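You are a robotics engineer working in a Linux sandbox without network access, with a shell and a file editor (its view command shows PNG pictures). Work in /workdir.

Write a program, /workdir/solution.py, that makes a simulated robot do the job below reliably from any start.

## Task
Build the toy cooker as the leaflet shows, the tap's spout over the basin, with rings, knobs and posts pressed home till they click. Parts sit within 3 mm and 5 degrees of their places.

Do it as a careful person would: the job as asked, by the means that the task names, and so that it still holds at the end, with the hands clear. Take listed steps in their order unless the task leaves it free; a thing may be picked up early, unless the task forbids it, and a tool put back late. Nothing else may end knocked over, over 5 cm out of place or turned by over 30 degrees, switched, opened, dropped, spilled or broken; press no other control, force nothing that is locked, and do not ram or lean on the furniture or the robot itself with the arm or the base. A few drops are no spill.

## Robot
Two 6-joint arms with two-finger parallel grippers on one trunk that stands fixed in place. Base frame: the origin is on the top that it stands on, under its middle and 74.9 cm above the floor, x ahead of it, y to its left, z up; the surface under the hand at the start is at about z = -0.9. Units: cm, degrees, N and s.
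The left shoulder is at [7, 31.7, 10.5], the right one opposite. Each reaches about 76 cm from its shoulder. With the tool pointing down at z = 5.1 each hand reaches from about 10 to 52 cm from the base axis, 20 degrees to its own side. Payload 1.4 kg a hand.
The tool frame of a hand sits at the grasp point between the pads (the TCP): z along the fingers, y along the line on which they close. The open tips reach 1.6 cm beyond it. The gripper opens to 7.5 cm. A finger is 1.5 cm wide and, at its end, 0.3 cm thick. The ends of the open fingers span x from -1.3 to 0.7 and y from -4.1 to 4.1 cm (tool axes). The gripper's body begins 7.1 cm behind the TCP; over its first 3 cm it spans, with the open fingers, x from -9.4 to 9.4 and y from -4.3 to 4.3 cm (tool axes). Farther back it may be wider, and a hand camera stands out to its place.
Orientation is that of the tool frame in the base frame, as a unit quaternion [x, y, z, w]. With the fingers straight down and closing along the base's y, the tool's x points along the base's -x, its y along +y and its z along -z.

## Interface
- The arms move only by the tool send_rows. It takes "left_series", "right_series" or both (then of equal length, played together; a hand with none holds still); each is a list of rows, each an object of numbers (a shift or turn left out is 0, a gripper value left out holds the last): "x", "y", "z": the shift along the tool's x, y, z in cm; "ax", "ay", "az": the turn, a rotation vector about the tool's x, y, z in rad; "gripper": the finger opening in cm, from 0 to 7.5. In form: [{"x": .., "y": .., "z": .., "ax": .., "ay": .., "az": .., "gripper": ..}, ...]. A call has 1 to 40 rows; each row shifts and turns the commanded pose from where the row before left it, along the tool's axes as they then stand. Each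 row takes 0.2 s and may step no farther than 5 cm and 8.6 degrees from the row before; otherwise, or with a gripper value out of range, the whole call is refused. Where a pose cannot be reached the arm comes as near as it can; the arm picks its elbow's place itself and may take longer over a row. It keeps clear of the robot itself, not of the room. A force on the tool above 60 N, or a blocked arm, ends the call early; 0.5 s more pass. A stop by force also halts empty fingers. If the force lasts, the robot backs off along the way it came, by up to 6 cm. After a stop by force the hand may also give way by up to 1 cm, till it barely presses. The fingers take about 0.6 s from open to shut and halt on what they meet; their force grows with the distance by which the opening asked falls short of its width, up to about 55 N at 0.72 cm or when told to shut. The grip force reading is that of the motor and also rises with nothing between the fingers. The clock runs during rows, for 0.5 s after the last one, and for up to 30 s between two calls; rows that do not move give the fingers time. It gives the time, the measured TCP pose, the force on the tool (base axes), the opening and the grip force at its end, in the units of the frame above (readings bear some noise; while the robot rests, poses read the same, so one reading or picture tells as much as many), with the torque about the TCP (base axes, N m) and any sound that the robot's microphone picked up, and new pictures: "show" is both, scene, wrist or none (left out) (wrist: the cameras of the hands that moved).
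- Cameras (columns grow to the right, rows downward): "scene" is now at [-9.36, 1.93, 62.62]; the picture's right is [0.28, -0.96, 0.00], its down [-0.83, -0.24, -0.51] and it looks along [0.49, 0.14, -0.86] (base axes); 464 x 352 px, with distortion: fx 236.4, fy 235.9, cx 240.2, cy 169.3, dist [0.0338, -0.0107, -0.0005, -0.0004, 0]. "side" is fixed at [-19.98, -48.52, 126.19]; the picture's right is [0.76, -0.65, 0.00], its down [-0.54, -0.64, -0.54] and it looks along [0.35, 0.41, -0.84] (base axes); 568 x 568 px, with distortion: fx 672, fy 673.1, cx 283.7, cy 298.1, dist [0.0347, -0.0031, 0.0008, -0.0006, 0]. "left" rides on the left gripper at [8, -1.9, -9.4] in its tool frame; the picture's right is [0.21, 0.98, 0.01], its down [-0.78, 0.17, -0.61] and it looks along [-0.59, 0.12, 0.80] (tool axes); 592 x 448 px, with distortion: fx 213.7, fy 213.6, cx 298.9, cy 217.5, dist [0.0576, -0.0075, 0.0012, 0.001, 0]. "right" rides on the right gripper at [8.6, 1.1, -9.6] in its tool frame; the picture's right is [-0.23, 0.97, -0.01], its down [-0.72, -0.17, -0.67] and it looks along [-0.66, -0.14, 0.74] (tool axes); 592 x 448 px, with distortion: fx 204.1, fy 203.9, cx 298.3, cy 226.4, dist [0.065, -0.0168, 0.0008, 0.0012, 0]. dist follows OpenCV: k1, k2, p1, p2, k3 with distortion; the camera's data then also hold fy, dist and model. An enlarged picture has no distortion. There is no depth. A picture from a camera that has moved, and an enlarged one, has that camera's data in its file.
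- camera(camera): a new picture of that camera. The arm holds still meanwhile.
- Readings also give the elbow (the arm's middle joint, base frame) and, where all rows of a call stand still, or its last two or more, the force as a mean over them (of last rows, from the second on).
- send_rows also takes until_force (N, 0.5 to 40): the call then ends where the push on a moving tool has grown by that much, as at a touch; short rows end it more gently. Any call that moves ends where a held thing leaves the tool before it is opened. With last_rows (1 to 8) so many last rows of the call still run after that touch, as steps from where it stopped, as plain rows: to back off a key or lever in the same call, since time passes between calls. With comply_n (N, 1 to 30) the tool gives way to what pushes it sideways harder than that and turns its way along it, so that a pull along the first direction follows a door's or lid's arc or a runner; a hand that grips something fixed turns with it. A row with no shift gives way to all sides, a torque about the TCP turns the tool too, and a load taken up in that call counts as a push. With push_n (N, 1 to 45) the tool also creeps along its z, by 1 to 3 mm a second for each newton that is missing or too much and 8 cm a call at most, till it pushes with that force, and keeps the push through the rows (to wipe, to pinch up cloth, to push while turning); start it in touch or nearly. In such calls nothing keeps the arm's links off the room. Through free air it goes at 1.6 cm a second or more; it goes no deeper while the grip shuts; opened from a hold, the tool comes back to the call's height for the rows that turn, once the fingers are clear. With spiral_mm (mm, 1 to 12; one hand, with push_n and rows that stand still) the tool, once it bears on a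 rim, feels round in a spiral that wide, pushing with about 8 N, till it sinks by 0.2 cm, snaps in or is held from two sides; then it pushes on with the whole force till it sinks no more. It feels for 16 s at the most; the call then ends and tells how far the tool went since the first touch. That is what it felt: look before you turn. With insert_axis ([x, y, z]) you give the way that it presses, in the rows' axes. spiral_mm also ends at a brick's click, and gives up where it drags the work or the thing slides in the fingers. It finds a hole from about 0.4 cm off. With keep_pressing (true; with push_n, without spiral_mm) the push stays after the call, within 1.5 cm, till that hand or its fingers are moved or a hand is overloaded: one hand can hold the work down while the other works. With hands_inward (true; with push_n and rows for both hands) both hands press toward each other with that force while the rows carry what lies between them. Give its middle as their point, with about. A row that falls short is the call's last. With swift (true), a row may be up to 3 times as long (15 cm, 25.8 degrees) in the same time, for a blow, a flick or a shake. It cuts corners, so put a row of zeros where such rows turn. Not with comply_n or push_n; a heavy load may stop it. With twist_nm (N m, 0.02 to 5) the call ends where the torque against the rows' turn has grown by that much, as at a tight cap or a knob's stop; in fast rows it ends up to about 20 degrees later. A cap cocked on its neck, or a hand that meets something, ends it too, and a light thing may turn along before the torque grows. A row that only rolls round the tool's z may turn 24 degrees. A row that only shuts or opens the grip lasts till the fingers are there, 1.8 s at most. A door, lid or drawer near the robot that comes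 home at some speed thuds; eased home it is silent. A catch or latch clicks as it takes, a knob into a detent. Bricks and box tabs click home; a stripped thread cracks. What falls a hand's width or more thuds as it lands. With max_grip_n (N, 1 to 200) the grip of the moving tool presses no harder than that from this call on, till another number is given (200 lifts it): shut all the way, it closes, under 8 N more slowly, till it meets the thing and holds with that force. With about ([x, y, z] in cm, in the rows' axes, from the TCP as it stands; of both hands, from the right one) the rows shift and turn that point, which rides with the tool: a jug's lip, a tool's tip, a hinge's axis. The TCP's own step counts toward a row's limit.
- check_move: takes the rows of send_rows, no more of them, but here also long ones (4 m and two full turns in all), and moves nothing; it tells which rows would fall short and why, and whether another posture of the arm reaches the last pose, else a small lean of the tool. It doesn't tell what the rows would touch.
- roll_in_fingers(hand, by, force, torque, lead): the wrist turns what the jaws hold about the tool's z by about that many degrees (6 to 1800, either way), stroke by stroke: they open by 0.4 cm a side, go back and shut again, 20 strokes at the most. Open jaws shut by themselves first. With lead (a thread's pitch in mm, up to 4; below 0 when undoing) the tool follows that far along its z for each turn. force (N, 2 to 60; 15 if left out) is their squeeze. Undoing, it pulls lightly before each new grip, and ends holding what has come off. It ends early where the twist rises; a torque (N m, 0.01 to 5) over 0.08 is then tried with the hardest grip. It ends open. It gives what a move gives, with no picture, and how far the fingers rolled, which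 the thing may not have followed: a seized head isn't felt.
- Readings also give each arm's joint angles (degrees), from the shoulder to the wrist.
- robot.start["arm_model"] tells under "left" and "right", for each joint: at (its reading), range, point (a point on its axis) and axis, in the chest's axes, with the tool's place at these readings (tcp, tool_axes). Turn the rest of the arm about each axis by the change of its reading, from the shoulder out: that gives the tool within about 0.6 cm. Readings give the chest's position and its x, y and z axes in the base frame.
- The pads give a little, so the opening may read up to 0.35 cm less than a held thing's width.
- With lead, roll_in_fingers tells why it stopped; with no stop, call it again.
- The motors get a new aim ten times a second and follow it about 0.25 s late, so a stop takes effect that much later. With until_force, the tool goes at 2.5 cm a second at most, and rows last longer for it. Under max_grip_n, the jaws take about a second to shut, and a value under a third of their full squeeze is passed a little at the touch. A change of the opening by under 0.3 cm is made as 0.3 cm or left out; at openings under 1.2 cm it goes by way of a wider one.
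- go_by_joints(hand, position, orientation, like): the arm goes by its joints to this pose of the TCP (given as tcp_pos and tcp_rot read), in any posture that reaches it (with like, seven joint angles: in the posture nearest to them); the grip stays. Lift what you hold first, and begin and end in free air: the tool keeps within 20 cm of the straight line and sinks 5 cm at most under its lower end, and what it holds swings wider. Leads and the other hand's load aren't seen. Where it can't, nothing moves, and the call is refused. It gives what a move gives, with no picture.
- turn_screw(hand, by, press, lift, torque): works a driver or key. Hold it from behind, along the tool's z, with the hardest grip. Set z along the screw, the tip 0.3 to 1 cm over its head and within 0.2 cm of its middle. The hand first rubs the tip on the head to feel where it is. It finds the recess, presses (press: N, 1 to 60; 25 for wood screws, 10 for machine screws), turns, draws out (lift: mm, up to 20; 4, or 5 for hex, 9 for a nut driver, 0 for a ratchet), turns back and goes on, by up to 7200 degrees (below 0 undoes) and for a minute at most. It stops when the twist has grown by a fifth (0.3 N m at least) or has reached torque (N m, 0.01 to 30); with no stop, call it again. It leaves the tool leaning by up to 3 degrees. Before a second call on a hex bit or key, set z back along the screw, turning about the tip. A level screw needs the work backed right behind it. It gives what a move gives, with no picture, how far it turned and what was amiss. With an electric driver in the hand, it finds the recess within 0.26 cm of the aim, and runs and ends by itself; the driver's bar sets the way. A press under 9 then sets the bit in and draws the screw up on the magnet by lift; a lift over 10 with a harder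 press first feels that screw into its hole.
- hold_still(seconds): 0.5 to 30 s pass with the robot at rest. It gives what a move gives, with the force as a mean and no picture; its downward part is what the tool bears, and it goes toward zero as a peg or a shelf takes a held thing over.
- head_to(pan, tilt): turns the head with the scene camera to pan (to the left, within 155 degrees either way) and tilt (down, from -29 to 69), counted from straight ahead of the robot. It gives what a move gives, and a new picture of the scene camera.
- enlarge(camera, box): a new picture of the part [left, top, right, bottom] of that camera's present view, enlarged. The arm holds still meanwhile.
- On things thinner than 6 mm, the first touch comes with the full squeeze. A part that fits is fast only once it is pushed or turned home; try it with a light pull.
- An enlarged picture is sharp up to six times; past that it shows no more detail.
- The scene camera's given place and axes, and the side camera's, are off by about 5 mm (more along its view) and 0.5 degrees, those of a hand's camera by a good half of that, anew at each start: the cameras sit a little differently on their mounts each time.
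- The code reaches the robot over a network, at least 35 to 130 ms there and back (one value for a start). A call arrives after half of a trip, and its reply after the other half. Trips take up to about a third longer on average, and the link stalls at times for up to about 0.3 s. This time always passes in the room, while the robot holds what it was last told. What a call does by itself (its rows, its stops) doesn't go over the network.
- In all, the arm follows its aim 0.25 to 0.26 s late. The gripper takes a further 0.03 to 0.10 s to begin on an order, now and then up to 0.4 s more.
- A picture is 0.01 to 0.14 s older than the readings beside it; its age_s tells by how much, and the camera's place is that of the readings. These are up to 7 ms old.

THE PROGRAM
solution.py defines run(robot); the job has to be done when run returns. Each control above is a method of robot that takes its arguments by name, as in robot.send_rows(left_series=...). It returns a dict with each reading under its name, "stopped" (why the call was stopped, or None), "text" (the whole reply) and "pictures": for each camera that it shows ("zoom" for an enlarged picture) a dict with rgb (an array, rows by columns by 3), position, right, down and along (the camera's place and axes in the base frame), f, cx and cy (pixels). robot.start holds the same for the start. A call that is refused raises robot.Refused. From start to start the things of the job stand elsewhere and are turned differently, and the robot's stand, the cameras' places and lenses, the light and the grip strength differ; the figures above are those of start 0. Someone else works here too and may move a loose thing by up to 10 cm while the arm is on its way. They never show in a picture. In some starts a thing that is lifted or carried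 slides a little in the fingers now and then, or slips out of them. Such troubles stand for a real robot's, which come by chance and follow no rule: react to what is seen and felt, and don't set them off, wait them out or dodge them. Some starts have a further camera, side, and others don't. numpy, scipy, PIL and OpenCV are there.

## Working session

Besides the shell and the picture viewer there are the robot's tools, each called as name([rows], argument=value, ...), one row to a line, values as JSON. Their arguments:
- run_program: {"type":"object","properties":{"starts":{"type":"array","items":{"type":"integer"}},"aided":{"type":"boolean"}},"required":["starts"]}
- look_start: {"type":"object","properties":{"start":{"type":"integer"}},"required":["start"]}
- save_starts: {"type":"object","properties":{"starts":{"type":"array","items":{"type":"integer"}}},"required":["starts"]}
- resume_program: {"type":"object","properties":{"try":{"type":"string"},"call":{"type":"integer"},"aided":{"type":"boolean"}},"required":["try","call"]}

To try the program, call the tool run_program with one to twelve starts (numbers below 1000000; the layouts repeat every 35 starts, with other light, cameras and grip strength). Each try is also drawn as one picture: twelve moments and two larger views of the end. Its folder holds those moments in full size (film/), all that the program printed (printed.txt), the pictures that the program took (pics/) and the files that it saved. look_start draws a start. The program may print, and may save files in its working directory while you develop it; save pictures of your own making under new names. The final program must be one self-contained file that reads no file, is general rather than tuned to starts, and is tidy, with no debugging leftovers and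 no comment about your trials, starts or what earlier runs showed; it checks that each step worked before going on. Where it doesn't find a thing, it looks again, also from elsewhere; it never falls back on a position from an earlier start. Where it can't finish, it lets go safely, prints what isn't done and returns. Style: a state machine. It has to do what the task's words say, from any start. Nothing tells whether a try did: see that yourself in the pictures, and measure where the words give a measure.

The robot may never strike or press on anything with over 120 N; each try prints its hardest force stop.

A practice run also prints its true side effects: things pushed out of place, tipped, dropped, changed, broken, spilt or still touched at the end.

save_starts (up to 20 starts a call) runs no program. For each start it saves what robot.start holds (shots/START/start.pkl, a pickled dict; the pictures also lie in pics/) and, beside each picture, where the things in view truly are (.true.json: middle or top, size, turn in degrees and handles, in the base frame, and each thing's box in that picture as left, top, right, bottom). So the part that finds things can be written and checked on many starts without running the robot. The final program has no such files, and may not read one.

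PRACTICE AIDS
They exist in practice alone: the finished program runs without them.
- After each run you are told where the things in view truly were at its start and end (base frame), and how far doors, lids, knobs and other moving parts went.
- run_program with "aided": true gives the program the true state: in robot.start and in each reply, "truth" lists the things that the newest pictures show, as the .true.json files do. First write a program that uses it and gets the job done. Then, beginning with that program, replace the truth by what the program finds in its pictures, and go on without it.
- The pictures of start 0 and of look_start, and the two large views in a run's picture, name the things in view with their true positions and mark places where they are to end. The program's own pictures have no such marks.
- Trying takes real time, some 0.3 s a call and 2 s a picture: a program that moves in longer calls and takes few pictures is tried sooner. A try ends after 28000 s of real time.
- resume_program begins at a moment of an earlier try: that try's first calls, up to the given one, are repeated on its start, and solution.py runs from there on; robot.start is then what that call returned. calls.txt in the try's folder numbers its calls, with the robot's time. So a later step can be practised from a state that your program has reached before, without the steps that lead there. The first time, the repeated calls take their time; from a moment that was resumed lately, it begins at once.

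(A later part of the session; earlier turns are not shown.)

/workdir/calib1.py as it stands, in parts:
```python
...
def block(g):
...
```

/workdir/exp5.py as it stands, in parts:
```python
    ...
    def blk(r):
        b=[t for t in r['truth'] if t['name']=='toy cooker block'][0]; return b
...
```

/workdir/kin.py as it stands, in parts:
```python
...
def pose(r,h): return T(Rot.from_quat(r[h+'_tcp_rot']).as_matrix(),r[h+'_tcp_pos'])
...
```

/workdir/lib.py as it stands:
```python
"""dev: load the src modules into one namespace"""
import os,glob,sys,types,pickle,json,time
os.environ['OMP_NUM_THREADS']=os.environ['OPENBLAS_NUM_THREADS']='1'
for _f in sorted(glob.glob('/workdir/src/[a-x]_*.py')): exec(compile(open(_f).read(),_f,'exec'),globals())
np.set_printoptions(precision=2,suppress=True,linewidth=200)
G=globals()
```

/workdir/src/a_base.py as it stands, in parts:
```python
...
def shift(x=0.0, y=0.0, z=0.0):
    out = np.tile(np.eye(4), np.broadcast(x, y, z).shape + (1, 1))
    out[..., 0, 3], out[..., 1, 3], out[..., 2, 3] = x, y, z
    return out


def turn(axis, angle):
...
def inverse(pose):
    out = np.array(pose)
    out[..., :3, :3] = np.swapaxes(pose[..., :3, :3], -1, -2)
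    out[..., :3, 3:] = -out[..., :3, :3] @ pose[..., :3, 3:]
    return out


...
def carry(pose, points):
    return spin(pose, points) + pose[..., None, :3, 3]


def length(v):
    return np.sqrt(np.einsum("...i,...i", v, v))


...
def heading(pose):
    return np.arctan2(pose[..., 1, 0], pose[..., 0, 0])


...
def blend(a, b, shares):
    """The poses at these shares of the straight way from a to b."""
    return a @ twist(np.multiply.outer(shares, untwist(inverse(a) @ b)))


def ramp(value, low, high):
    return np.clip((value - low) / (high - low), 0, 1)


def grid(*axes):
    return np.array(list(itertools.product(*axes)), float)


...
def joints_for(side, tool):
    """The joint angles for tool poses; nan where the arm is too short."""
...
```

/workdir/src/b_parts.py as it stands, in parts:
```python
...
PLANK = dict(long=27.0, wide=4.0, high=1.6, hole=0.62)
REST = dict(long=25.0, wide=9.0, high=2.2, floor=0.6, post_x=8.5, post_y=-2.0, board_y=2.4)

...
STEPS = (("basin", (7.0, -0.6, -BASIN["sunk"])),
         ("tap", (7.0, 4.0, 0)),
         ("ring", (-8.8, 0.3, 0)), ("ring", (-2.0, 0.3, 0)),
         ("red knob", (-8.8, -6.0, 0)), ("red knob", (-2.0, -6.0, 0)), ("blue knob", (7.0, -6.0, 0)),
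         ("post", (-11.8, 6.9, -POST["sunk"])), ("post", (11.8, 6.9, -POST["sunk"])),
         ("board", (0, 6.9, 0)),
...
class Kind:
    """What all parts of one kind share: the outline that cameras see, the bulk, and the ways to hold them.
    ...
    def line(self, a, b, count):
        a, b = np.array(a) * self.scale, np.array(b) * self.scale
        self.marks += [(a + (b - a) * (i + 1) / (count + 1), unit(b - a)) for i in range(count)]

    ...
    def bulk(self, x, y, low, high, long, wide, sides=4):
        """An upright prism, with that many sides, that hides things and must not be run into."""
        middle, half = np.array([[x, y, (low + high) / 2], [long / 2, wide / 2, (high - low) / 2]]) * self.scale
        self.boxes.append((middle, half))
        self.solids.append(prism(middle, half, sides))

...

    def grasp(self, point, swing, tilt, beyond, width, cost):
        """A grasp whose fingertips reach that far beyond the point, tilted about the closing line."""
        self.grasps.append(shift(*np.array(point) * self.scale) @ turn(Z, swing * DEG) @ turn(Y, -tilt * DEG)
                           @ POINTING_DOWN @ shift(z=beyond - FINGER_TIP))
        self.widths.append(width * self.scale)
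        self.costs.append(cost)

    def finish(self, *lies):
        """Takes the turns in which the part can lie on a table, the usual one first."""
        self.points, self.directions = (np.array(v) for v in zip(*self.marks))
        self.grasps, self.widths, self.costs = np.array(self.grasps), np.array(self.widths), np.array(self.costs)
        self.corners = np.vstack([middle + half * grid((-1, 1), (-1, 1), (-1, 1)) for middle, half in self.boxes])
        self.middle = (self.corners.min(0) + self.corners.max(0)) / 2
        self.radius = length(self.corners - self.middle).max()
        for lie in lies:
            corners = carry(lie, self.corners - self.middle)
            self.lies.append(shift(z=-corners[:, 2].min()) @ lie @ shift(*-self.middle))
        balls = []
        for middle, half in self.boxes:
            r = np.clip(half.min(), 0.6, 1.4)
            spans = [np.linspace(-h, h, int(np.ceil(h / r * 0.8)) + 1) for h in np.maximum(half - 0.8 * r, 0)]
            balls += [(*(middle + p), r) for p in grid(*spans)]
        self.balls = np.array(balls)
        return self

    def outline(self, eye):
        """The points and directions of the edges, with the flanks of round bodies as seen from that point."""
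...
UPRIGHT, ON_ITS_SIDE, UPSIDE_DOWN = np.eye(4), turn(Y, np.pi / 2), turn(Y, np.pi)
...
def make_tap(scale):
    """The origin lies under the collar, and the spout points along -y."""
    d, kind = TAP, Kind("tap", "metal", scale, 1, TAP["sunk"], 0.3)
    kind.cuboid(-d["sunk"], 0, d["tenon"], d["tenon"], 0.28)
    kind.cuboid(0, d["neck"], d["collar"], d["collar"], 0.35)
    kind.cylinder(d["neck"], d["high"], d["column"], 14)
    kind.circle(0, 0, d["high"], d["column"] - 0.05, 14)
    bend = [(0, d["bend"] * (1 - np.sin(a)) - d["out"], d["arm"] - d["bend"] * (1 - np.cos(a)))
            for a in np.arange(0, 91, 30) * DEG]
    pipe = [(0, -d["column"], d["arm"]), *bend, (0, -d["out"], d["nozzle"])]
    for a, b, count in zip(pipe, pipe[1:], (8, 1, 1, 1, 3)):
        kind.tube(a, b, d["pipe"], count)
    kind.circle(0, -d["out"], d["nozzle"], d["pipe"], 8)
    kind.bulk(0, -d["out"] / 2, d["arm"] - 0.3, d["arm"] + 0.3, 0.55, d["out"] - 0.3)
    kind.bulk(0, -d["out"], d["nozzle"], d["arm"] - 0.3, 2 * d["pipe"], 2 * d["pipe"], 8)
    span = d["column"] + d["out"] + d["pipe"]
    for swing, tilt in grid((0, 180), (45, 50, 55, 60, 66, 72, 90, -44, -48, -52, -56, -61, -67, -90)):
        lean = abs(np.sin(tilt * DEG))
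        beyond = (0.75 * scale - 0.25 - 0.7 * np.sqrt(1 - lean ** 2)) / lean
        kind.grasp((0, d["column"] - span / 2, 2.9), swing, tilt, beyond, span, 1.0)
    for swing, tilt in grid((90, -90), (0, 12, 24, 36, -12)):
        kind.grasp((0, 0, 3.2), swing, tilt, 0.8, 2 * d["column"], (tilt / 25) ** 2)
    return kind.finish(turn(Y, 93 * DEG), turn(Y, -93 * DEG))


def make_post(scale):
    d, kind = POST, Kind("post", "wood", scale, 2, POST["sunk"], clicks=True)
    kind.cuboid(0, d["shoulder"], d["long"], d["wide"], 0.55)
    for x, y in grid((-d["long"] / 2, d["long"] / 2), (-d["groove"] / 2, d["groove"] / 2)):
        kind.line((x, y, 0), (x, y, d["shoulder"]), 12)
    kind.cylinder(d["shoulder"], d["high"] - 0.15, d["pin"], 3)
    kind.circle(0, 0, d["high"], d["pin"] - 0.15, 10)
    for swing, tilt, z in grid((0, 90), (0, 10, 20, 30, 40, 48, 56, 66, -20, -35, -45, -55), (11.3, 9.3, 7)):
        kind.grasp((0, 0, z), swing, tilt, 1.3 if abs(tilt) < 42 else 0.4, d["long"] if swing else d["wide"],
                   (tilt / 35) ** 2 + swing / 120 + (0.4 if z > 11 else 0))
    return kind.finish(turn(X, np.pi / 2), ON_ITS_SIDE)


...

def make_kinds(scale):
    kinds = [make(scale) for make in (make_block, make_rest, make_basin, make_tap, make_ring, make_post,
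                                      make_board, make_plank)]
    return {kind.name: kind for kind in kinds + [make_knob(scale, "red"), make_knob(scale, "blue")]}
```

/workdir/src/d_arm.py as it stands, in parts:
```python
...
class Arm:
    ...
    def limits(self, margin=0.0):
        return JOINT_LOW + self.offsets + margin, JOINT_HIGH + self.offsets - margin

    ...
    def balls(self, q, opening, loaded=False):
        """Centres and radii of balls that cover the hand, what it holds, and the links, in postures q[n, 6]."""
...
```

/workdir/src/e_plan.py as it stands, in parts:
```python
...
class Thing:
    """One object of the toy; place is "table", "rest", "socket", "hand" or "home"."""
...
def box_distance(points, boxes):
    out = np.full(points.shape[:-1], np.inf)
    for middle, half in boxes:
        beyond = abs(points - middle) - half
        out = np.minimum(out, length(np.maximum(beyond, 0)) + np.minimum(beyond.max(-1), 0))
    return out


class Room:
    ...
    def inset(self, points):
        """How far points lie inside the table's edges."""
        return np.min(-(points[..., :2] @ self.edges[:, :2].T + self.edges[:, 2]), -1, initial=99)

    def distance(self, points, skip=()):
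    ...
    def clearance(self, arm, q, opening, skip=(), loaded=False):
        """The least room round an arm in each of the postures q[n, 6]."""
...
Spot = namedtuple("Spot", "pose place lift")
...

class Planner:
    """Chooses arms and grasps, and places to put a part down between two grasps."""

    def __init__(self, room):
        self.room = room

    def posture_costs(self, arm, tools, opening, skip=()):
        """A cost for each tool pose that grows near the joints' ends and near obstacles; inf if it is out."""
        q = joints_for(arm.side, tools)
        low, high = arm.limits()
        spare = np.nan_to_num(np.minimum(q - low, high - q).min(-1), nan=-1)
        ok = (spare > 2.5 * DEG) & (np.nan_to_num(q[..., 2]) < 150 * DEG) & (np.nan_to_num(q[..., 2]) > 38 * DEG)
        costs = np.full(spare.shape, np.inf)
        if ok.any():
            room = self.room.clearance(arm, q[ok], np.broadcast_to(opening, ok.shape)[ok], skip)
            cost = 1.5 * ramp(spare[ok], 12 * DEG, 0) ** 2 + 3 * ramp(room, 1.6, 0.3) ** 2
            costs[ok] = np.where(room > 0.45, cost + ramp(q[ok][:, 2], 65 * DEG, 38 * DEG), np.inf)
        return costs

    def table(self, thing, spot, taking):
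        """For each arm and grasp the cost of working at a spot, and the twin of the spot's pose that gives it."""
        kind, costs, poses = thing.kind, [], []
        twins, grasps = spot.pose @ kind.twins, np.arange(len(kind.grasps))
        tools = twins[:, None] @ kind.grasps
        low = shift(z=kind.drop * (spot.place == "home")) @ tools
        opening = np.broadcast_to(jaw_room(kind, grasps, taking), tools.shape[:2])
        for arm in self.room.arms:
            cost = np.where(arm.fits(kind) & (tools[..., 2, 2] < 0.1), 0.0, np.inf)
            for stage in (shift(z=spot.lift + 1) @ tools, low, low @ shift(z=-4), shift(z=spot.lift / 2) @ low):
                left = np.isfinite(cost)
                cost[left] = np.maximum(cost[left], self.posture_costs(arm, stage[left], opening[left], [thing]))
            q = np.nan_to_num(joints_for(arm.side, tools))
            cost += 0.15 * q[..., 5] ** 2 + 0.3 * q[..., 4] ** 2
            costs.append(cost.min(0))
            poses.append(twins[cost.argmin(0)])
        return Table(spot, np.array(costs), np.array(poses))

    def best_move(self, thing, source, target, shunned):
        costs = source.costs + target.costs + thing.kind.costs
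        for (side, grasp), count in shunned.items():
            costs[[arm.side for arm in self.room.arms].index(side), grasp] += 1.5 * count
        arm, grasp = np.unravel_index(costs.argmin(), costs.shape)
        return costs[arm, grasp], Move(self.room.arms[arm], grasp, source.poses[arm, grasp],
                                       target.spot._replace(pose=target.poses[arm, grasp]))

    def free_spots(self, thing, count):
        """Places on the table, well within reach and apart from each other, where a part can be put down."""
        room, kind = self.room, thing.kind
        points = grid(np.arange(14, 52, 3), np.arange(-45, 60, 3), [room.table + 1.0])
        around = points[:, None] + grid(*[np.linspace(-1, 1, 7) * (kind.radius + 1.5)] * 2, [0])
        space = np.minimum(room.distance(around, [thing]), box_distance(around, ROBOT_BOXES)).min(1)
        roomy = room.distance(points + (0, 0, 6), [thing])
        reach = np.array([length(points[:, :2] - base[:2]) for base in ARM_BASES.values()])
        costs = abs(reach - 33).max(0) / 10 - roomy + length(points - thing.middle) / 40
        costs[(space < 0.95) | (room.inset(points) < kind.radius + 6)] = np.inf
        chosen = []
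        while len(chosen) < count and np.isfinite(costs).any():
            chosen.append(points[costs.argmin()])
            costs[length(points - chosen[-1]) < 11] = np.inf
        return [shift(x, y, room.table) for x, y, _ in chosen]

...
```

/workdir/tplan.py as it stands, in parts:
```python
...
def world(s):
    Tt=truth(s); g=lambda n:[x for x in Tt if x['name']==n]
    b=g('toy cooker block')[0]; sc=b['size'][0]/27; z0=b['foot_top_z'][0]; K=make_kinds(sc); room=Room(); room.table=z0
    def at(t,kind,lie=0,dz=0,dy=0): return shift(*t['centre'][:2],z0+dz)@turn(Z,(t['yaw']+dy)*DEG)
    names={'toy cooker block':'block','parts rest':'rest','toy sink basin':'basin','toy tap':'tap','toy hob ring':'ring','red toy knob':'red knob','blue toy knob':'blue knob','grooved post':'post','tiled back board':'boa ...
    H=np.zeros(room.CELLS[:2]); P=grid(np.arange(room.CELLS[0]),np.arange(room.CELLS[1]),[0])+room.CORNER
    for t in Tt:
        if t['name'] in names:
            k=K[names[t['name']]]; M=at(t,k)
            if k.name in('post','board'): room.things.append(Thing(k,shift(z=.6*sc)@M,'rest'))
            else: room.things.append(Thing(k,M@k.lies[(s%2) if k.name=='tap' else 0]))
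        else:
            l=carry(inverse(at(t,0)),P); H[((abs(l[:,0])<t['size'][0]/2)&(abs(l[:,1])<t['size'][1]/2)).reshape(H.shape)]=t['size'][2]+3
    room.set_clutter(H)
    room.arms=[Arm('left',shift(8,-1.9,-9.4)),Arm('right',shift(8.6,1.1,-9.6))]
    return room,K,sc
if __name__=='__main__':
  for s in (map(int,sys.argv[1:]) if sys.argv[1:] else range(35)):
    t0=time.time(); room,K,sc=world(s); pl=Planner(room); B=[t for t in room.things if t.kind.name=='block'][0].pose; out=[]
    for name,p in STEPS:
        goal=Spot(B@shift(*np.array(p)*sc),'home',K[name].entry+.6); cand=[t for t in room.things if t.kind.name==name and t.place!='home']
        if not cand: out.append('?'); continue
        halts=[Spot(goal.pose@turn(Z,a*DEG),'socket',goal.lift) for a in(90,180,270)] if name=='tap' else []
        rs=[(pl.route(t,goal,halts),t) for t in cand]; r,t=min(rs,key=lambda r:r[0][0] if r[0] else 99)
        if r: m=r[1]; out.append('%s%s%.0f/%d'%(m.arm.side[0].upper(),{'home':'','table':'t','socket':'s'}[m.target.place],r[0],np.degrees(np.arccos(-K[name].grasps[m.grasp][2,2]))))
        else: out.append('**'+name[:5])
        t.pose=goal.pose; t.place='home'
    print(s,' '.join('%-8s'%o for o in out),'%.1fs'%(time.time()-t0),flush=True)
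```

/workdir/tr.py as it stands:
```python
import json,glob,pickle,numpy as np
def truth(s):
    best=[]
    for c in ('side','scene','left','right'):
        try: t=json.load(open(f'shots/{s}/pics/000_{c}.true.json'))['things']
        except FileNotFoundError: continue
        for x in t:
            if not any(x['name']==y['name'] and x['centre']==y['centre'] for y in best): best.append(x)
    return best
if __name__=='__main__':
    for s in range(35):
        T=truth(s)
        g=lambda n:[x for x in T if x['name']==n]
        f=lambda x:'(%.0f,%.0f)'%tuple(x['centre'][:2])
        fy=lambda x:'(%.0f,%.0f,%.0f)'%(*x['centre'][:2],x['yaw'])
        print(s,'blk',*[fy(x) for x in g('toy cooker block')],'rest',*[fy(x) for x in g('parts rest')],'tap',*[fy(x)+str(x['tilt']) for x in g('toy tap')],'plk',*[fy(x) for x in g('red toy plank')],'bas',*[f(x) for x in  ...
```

View /workdir/v/a.png

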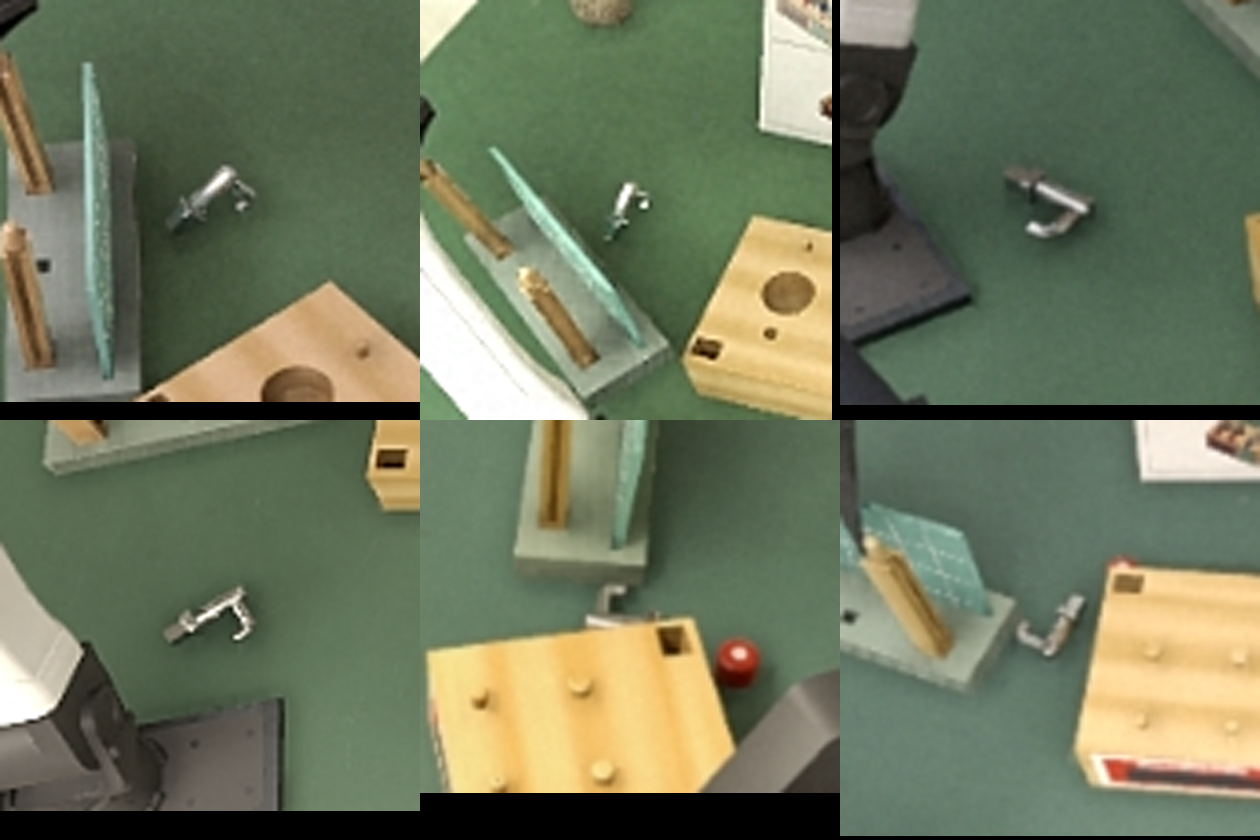

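```bash
cd /workdir
python3 - <<'E'
s=open('src/b_parts.py').read()
s=s.replace("post_y=-2.0, board_y=2.4)","post_y=-2.2, board_y=2.4)\nLEAFLET = dict(long=42.0, deep=19.3, high=26.5)")
s=s.replace('''    def grasp(self, point, swing, tilt, beyond, width, cost):
        """A grasp whose fingertips reach that far beyond the point, tilted about the closing line."""
        self.grasps.append(shift(*np.array(point) * self.scale) @ turn(Z, swing * DEG) @ turn(Y, -tilt * DEG)
                           @ POINTING_DOWN @ shift(z=beyond - FINGER_TIP))
''','''    def grasp(self, point, swing, tilt, beyond, width, cost, lie=np.eye(4)):
        """A grasp from above whose fingertips reach that far beyond the point, tilted about the closing line."""
        self.grasps.append(shift(*np.array(point) * self.scale) @ inverse(lie) @ turn(Z, swing * DEG)
                           @ turn(Y, -tilt * DEG) @ POINTING_DOWN @ shift(z=beyond - FINGER_TIP))
''')
a=s.index('    span = d["column"]'); b=s.index("def make_post")
s=s[:a]+'''    span, sides = d["column"] + d["out"] + d["pipe"], (turn(Y, 93 * DEG), turn(Y, -93 * DEG))
    for lie, flip in itertools.product(sides, (0, 180)):
        downhill = lie[2, 0] * (1 if flip else -1)

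        def add(point, swing, tilt, width, cost):
            beyond = (0.75 * scale - 0.25 - 0.7 * abs(np.sin(tilt * DEG))) / np.cos(tilt * DEG)
            kind.grasp(point, swing + flip, tilt, beyond, width, cost, lie)

        for tilt in (0, 15, -15) + ((25, 31, 36, 41, 45, -28) if downhill < 0 else (-22, -27, -32, -37, 30)):
            add((0, d["column"] - span / 2, 2.9), 0, tilt, span, 1.0)
        for tilt in (0, 20, 38, -20):
            add((0, 0, -0.7), 0, tilt, d["collar"], 2.0)
            add((0, 0.2 - d["out"], 3.55), 90, tilt, d["arm"] + d["pipe"] - d["nozzle"], 2.5)
    for swing, tilt in grid((90, -90), (0, 12, 24, 36, 46, -12, -24, -36)):
        kind.grasp((0, 0, 3.2), swing, tilt, 0.8, 2 * d["column"], (tilt / 30) ** 2)
    return kind.finish(*sides, turn(X, 52 * DEG))


'''+s[b:]
s=s.replace('''def make_kinds(scale):''','''def make_leaflet(scale):
    """A card folded to a roof whose ridge runs along x; the printed side faces -y."""
    d, kind = LEAFLET, Kind("leaflet", "grey", scale)
    for x, z in grid((-0.5, 0.5), (0, 1)):
        foot, ridge = (x * d["long"], -d["deep"] / 2, 0), (x * d["long"], 0, d["high"])
        kind.line(foot, ridge, 12)
        kind.line((0, *(ridge if z else foot)[1:]), ridge if z else foot, 16)
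    for low in np.arange(8) / 8:
        kind.bulk(0, 0, low * d["high"], (low + 1 / 8) * d["high"], d["long"], (1 - low) * d["deep"])
    kind.solids = []
    return kind.finish(UPRIGHT)


def make_kinds(scale):''')
s=s.replace('''            corners = carry(lie, self.corners - self.middle)
            self.lies.append(shift(z=-corners[:, 2].min()) @ lie @ shift(*-self.middle))
''','''            lowest = carry(lie, self.outline(self.middle + 99 * lie[0, :3])[0] - self.middle)[:, 2].min()
            self.lies.append(shift(z=-lowest) @ lie @ shift(*-self.middle))
''')
open('src/b_parts.py','w').write(s)

s=open('src/e_plan.py').read()
a=s.index("    def free_spots(")
s=s[:a]+'''    def table_spots(self, thing, count, keep_off=()):
        """Ways to put a part down on free places of the table that lie well within reach."""
        room, kind = self.room, thing.kind
        points = grid(np.arange(11, 56, 3), np.arange(-57, 66, 3), [room.table + 1.0])
        around = points[:, None] + grid(*[np.linspace(-1, 1, 7) * (kind.radius + 1.5)] * 2, [0])
        space = np.minimum(room.distance(around, [thing]), box_distance(around, ROBOT_BOXES))
        for other in keep_off:
            space = np.minimum(space, box_distance(carry(inverse(other.pose), around), other.kind.boxes) - 2)
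        reach = np.array([length(points[:, :2] - base[:2]) for base in ARM_BASES.values()])
        costs = (abs(reach - 32).max(0) / 12 + ramp(reach.min(0), 26, 16) * 4 + length(points - thing.middle) / 25
                 - room.distance(points + (0, 0, 6), [thing]))
        costs[(space.min(1) < 0.95) | (room.inset(points) < kind.radius + 6)] = np.inf
        spots = []
        for _ in range(count):
            if np.isfinite(costs).any():
                point = points[costs.argmin()]
                costs[length(points - point) < 11] = np.inf
                for lie in kind.lies:
                    if kind.round or lie[2, :3] @ thing.pose[2, :3] > 0.9:
                        yaws = [0] if kind.round and abs(lie[2, 2]) > 0.9 else np.arange(0, 360, 30) * DEG
                        spots += [Spot(shift(*point[:2], room.table) @ turn(Z, yaw) @ lie, "table", 2.0)
                                  for yaw in yaws[:len(yaws) // (1 if kind.round else len(kind.twins))]]
        return spots

    def taking(self, thing):
        lift = {"table": 2.0, "rest": 3.0, "socket": thing.kind.entry + 1}[thing.place]
        return self.table(thing, Spot(thing.pose, thing.place, lift), True)

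    def route(self, thing, goal, shunned):
        """The cost and the first move of the best way to bring a part to its goal; the cost is inf without one.

        On the way the part may be put down on the table, and the tap in its socket turned the wrong way.
        """
        start, end = self.taking(thing), self.table(thing, goal, False)
        best = self.best_move(thing, start, end, shunned)
        if best[0] > 7 and thing.place != "rest" and np.isfinite(start.costs).any() and np.isfinite(end.costs).any():
            lying = [self.table(thing, spot, True) for spot in self.table_spots(thing, 4 * (thing.place == "table"))]
            halts = [self.table(thing, goal._replace(pose=goal.pose @ turn(Z, angle * DEG), place="socket"), False)
                     for angle in (90, 180, 270) if thing.kind.name == "tap" and thing.place == "table"]
            onward = [(0, end)] + [(self.best_move(thing, halt, end, {})[0] + 3, halt) for halt in halts]
            for table in lying + halts:
                cost, move = self.best_move(thing, start, table, shunned)
                cost += 3 + min(more + self.best_move(thing, table, to, {})[0] for more, to in onward)
                if cost < best[0]:
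                    best = cost, move
        return best

    def way_aside(self, thing, keep_off, shunned):
        """The cost and the move that put a part down clear of other things."""
        start = self.taking(thing)
        return min((self.best_move(thing, start, self.table(thing, spot, True), shunned)
                    for spot in self.table_spots(thing, 5, keep_off)), key=lambda way: way[0], default=(np.inf, None))

    # -- where the block should stand

    def building_cost(self, block, pose, steps, aside=()):
        """How hard the remaining steps would be with the block at this pose; 30 counts for one out of reach."""
        before = [(thing, thing.pose, thing.place) for thing in self.room.things]
        for thing in self.room.things:
            if thing is block or thing.place == "home":
                thing.pose = pose @ inverse(before[self.room.things.index(block)][1]) @ thing.pose
        total = 0
        for name, place in steps:
            loose = [t for t in self.room.things if t.kind.name == name and t.place != "home"]
            for thing in loose[:1]:
                goal = seat(thing.kind, pose, place)
                start, end = self.taking(thing), self.table(thing, goal, False)
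                cost = self.best_move(thing, start, end, {})[0]
                if thing.place != "rest":
                    relayed = (end.costs + thing.kind.costs).min() + 3 + (0 if thing in aside else start.costs.min())
                    cost = min(cost, relayed)
                total += min(cost * (2 if name in ("post", "board", "plank") else 1), 30)
                thing.pose, thing.place = goal.pose, "home"
        for thing, thing.pose, thing.place in before:
            pass
        return total

    def rough_costs(self, poses, steps):
        """A quick guess of building_cost for many poses, from the reach for the high parts alone."""
        total = np.zeros(len(poses))
        for name, place in steps:
            for thing in [t for t in self.room.things if t.kind.name == name and t.place == "rest"][:1]:
                kind, start, best = thing.kind, self.taking(thing), np.full(len(poses), 15.0)
                goal = seat(kind, np.eye(4), place)
                for arm, costs in zip(self.room.arms, start.costs + kind.costs):
                    easy = np.argsort(costs)[:min(40, np.isfinite(costs).sum())]
                    tools = (shift(z=goal.lift + 1) @ goal.pose @ kind.twins)[:, None] @ kind.grasps[easy]
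                    cost = costs[easy] + reach_costs(arm, joints_for(arm.side, poses[:, None, None] @ tools))
                    best = np.minimum(best, cost.min((1, 2), initial=np.inf))
                total += 2 * best
        return total

    def drag(self, block, pose):
        """The cost, arm and grasp to slide the block to a pose, and the loose parts that lie in its way."""
        room, kind = self.room, block.kind
        way = blend(block.pose, pose, np.linspace(0, 1, 7))
        light = [t for t in room.things if t.place == "table" and t.kind.entry]
        rim = carry(way, kind.points[kind.points[:, 2] == 0][:120:2] - (0, 0, 3))
        space = np.minimum(room.distance(rim, light + [block]), box_distance(rim, ROBOT_BOXES)).min(1)
        if (space < np.minimum(2.3, space[0] - 0.2 + 0.5 * np.arange(7))).any() or room.inset(rim).min() < 2:
            return np.inf, None, None, []
        aside = []
        for thing in light:
            space = box_distance(carry(inverse(way) @ thing.pose, thing.kind.balls[:, :3]), kind.boxes[:1]).min(1)
            if (space < np.minimum(3.5, space[0] - 0.2 + 0.5 * np.arange(7))).any():
                aside.append(thing)
        tools = np.concatenate([way[::2], shift(z=4) @ way[::6]])[:, None] @ kind.grasps
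        costs = np.array([self.posture_costs(arm, tools, WIDEST, [block] + aside).max(0) + kind.costs
                          for arm in room.arms])
        arm, grasp = np.unravel_index(costs.argmin(), costs.shape)
        return costs.min() + 3 * len(aside), room.arms[arm], grasp, aside

    def better_stand(self, block, steps):
        """A pose to which it pays to slide the block, or None if it stands well enough."""
        now = self.building_cost(block, block.pose, steps)
        moves = grid(np.arange(-16, 13, 4), np.arange(-16, 17, 4), np.arange(-75, 76, 15))
        poses = shift(moves[:, 0], moves[:, 1]) @ block.pose @ turn(Z, moves[:, 2] * DEG)
        effort = 6 + 0.25 * length(moves[:, :2]) + 0.05 * abs(moves[:, 2])
        best, tried = (now, None), 0
        if now > 42:
            order = effort + self.rough_costs(poses, steps)
            for i in np.argsort(order):
                if tried < (5 if best[0] < 60 else 16) and np.isfinite(order[i]):
                    cost, _, _, aside = self.drag(block, poses[i])
                    if np.isfinite(cost):
                        tried += 1
                        order[length((moves - moves[i]) / (4, 4, 15)) < 1.8] = np.inf
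                        cost += effort[i] + self.building_cost(block, poses[i], steps, aside)
                        if cost < best[0]:
                            best = cost, poses[i]
        return best[1]
'''
s=s.replace('''        low, high = arm.limits()
        spare = np.nan_to_num(np.minimum(q - low, high - q).min(-1), nan=-1)
        ok = (spare > 2.5 * DEG) & (np.nan_to_num(q[..., 2]) < 150 * DEG) & (np.nan_to_num(q[..., 2]) > 38 * DEG)
        costs = np.full(spare.shape, np.inf)
        if ok.any():
            room = self.room.clearance(arm, q[ok], np.broadcast_to(opening, ok.shape)[ok], skip)
            cost = 1.5 * ramp(spare[ok], 12 * DEG, 0) ** 2 + 3 * ramp(room, 1.6, 0.3) ** 2
            costs[ok] = np.where(room > 0.45, cost + ramp(q[ok][:, 2], 65 * DEG, 38 * DEG), np.inf)
        return costs
''','''        costs = reach_costs(arm, q)
        ok = np.isfinite(costs)
        if ok.any():
            room = self.room.clearance(arm, q[ok], np.broadcast_to(opening, ok.shape)[ok], skip)
            costs[ok] += np.where(room > 0.35, 1.2 * ramp(room, 1.8, 0.6) + 3 * ramp(room, 0.65, 0.35), np.inf)
        return costs
''')
s=s.replace('''            q = np.nan_to_num(joints_for(arm.side, tools))
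            cost += 0.15 * q[..., 5] ** 2 + 0.3 * q[..., 4] ** 2
''','')
s=s.replace('''class Planner:''','''def seat(kind, block_pose, place):
    return Spot(block_pose @ shift(*np.array(place) * kind.scale), "home", kind.entry + 0.6)


def reach_costs(arm, q):
    """A cost for each posture that grows near the joints' ends and with a stretched arm; inf if it is out."""
    q, (low, high) = np.nan_to_num(q), arm.limits()
    spare = np.minimum(q - low, high - q).min(-1)
    costs = 1.5 * ramp(spare, 12 * DEG, 0) ** 2 + ramp(q[..., 2], 65 * DEG, 35 * DEG) + 0.12 * q[..., 5] ** 2
    return np.where((spare > 2.5 * DEG) & (q[..., 2] > 35 * DEG), costs + 0.3 * q[..., 4] ** 2, np.inf)


class Planner:''')
s=s.replace('''        for thing, thing.pose, thing.place in before:
            pass
''','''        for thing, old_pose, old_place in before:
            thing.pose, thing.place = old_pose, old_place
''')
open('src/e_plan.py','w').write(s)

s=open('tplan.py').read()
s=s.replace("(s%2) if k.name","(2 if s==8 else s%2) if k.name")
s=s.replace("        else:\n            l=","        elif t['name']=='leaflet': room.things.append(Thing(make_leaflet(t['size'][0]/42),at(t,0)))\n        else:\n            l=")
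a=s.index("if __name__")
s=s[:a]+'''if __name__=='__main__':
  for s in (map(int,sys.argv[1:]) if sys.argv[1:] else range(35)):
    t0=time.time(); room,K,sc=world(s); pl=Planner(room); blk=[t for t in room.things if t.kind.name=='block'][0]; out=[]
    c0=pl.building_cost(blk,blk.pose,STEPS); P=pl.better_stand(blk,STEPS); pre='%3.0f'%c0
    if P is not None:
        c,arm,g,aside=pl.drag(blk,P); pre+='>%2.0f %s(%3.0f,%3.0f,%3.0f)%s'%(pl.building_cost(blk,P,STEPS,aside),arm.side[0],*(P-blk.pose)[:2,3],np.degrees(heading(inverse(blk.pose)@P)),''.join(t.kind.name[:2] for t in aside))
        for t in aside:
            c,m=pl.way_aside(t,[Thing(blk.kind,p) for p in blend(blk.pose,P,np.linspace(0,1,4))],{})
            if np.isfinite(c): t.pose=m.target.pose
            else: pre+='!'
        blk.pose=P
    t1=time.time()-t0; B=blk.pose
    for name,p in STEPS:
        goal=seat(K[name],B,p); cand=[t for t in room.things if t.kind.name==name and t.place!='home']
        rs=[(pl.route(t,goal,{}),t) for t in cand]; r,t=min(rs,key=lambda r:r[0][0])
        if np.isfinite(r[0]): m=r[1]; out.append('%s%s%.0f/%d'%(m.arm.side[0].upper(),{'home':'','table':'t','socket':'s'}[m.target.place],r[0],np.degrees(np.arccos(-K[name].grasps[m.grasp][2,2]))))
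        else: out.append('**'+name[:5])
        t.pose=goal.pose; t.place='home'
    print('%2d %-28s'%(s,pre),' '.join('%-5s'%o for o in out),'%.0f/%.0fs'%(t1,time.time()-t0),flush=True)
'''
open('tplan.py','w').write(s)
E
(python3 tplan.py $(seq 0 17) > /tmp/p1 2>&1 & python3 tplan.py $(seq 18 34) > /tmp/p2 2>&1; wait; cat /tmp/p1 /tmp/p2)
```

```text
 0  70>38 l(  0, -4,-45)        L2/24 **tap L2/0  L2/7  L2/0  L2/7  Rt7/10 L1/19 L1/19 L2/34 L4/38 9/14s
 1 110>59 l(  0,  0,-75)        L1/0  Lt11/92 L2/0  L2/0  L2/0  L2/0  L2/0  L2/40 **post L2/41 L2/24 22/25s
 2  97>60 r(-16,  0,-15)re      R1/0  **tap L3/15 R2/7  L2/0  L2/0  R2/0  L1/19 L2/19 L2/34 R3/31 32/34s
 3  32                          R1/7  Rs10/61 R2/0  R2/0  R2/0  R2/15 R2/0  L1/19 L2/30 L2/41 R3/38 3/6s
 4  69>31 l( -8,-12, -0)ri      L2/24 Lt16/108 L3/15 R2/7  L2/7  L2/7  R2/0  L1/10 L1/30 L2/34 R3/31 12/14s
 5  31                          R1/0  Lt9/108 R2/0  R2/7  R2/0  R2/0  R2/0  L1/10 L3/30 L2/34 R2/24 3/7s
 6  61>27 r( -8,  4, 30)tabl!   R1/0  **tap R2/0  R2/0  R2/0  L2/7  R2/0  L1/10 L2/30 L1/27 R3/31 15/18s
 7  86>32 l(  0, -4, 60)        L1/15 Lt16/68 L2/7  R5/40 L2/0  L2/0  L2/0  L1/19 L2/30 L1/34 L2/24 10/12s
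 8  32                          R4/40 L3/46 L2/7  R3/15 L2/0  L2/15 L2/15 L0/10 L2/19 L2/34 R3/38 2/4s
 9  63>31 l(  0,  0,-75)        L1/7  Lt9/93 L2/0  L2/7  L2/0  L5/40 L2/0  L1/19 L1/19 L1/27 L3/31 11/14s
10  45                          R2/24 Lt14/93 L2/7  R4/24 R2/7  R4/32 R3/10 L1/19 L2/30 L3/34 Rt8/0 9/12s
11  36                          R2/24 Lt9/108 L3/24 R4/32 L2/0  L2/15 L2/15 L1/19 L2/10 L3/34 L2/31 3/5s
12  29                          R1/7  Lt14/93 R2/0  R2/0  R2/0  R2/0  R2/7  L2/30 L1/10 L2/34 R2/17 3/6s
13  58>29 l(  0,  0, 60)        L2/24 Lt9/78 R2/0  R2/7  R2/0  R2/7  L2/15 L1/10 L1/19 L2/27 R2/24 10/13s
14  62>35 l(  0,  0,-45)        R2/24 Lt16/93 L2/0  L2/15 R2/0  R2/15 R2/15 L1/19 L1/19 L1/27 Rt7/0 10/13s
15  66>35 l( -4, -4, 15)        L1/0  Lt10/73 L2/7  R3/15 L2/7  R2/15 R3/24 L1/19 L2/19 L2/41 L3/31 10/12s
16  37                          L2/15 Lt12/123 L2/0  L2/15 R2/7  R5/40 R3/15 L1/19 L1/19 L1/27 Rt12/0 3/6s
17  30                          R2/24 Lt9/123 R2/0  R3/24 R2/0  R2/0  R2/7  R1/10 R2/19 R1/27 R2/24 2/5s
18  82>28 l(  8, -4, 75)plrire  L1/7  **tap L2/0  L2/7  L2/0  L3/15 L2/0  L1/19 L1/19 L1/27 Rt7/0 15/19s
19  86>33 l(  4, -4, 30)        L1/7  Ls10/56 L2/0  R5/40 L3/24 R3/24 L2/0  L1/19 L1/19 L2/27 L2/31 10/13s
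20 109>30 r(  8,  8,-75)bata    R2/24 **tap R2/0  R2/0  R2/0  R2/0  R2/0  R1/19 L1/30 R1/27 R2/17 11/14s
21  34                          R2/10 Ls7/48 R2/0  L2/0  L2/7  R2/15 R2/7  L1/19 L1/19 L2/27 R5/45 3/6s
22  34                          R2/15 Lt15/78 L2/7  R2/0  L2/0  R2/0  R2/0  L1/10 L2/30 L2/27 R3/38 3/6s
23  63>42 l( -4,  4,-15)        R2/15 Lt9/92 L2/0  L3/24 L2/0  R5/40 R3/24 L2/30 L2/30 L4/48 R4/38 11/14s
24  70>30 r(-16,  8, -0)tari    R1/0  Rs11/56 R2/0  R2/15 R2/0  R4/32 R2/0  L1/10 L2/19 L1/27 R2/24 13/16s
25  29                          R1/7  Rt9/78 R2/0  R2/0  R2/0  R2/0  R2/0  L1/19 L2/30 L2/27 R2/24 3/6s
26  57                          R1/7  Rt16/92 R2/0  R2/0  R2/0  R2/0  R2/0  L1/19 L3/48 L2/34 **plank 9/12s
27  33                          L3/24 L4/66 L2/0  R4/32 L2/0  L2/7  L2/0  L1/19 L1/10 L1/27 L3/38 3/5s
28  63>35 l(-12,  0,-30)        R2/10 Lt12/78 R2/0  R2/0  R2/0  R2/0  R2/0  L1/19 L1/19 L2/27 **plank 11/14s
29  68>35 r( -8,  0, 60)batari  R1/15 Ls10/48 L2/0  R3/10 L2/7  R2/7  R2/7  L1/19 L1/30 L1/27 Rt8/0 13/16s
30  82>62 l( -8,  0,  0)re      L1/7  Lt17/113 L2/0  L2/7  L2/0  L2/0  L2/0  L1/19 L2/30 **board R5/45 25/27s
31  30                          R1/15 L6/56 L2/0  R3/24 R2/0  R3/24 R3/10 L1/19 L2/10 L1/27 R2/24 3/4s
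32  58>30 l(  0,  4, 30)ta      R1/0  Rt12/93 R2/7  R2/0  R2/15 R2/0  R2/0  L1/19 L3/19 R3/41 R2/17 13/15s
33  62>33 r( -4, -4, 60)bare    R1/0  **tap L2/0  R2/7  L2/0  R2/0  L2/0  L1/19 L2/30 L1/27 Rt8/0 14/17s
34  59                          R3/24 **tap L2/0  L3/24 L2/0  L2/0  L2/0  L1/19 L3/48 L1/34 L2/24 9/12s
```

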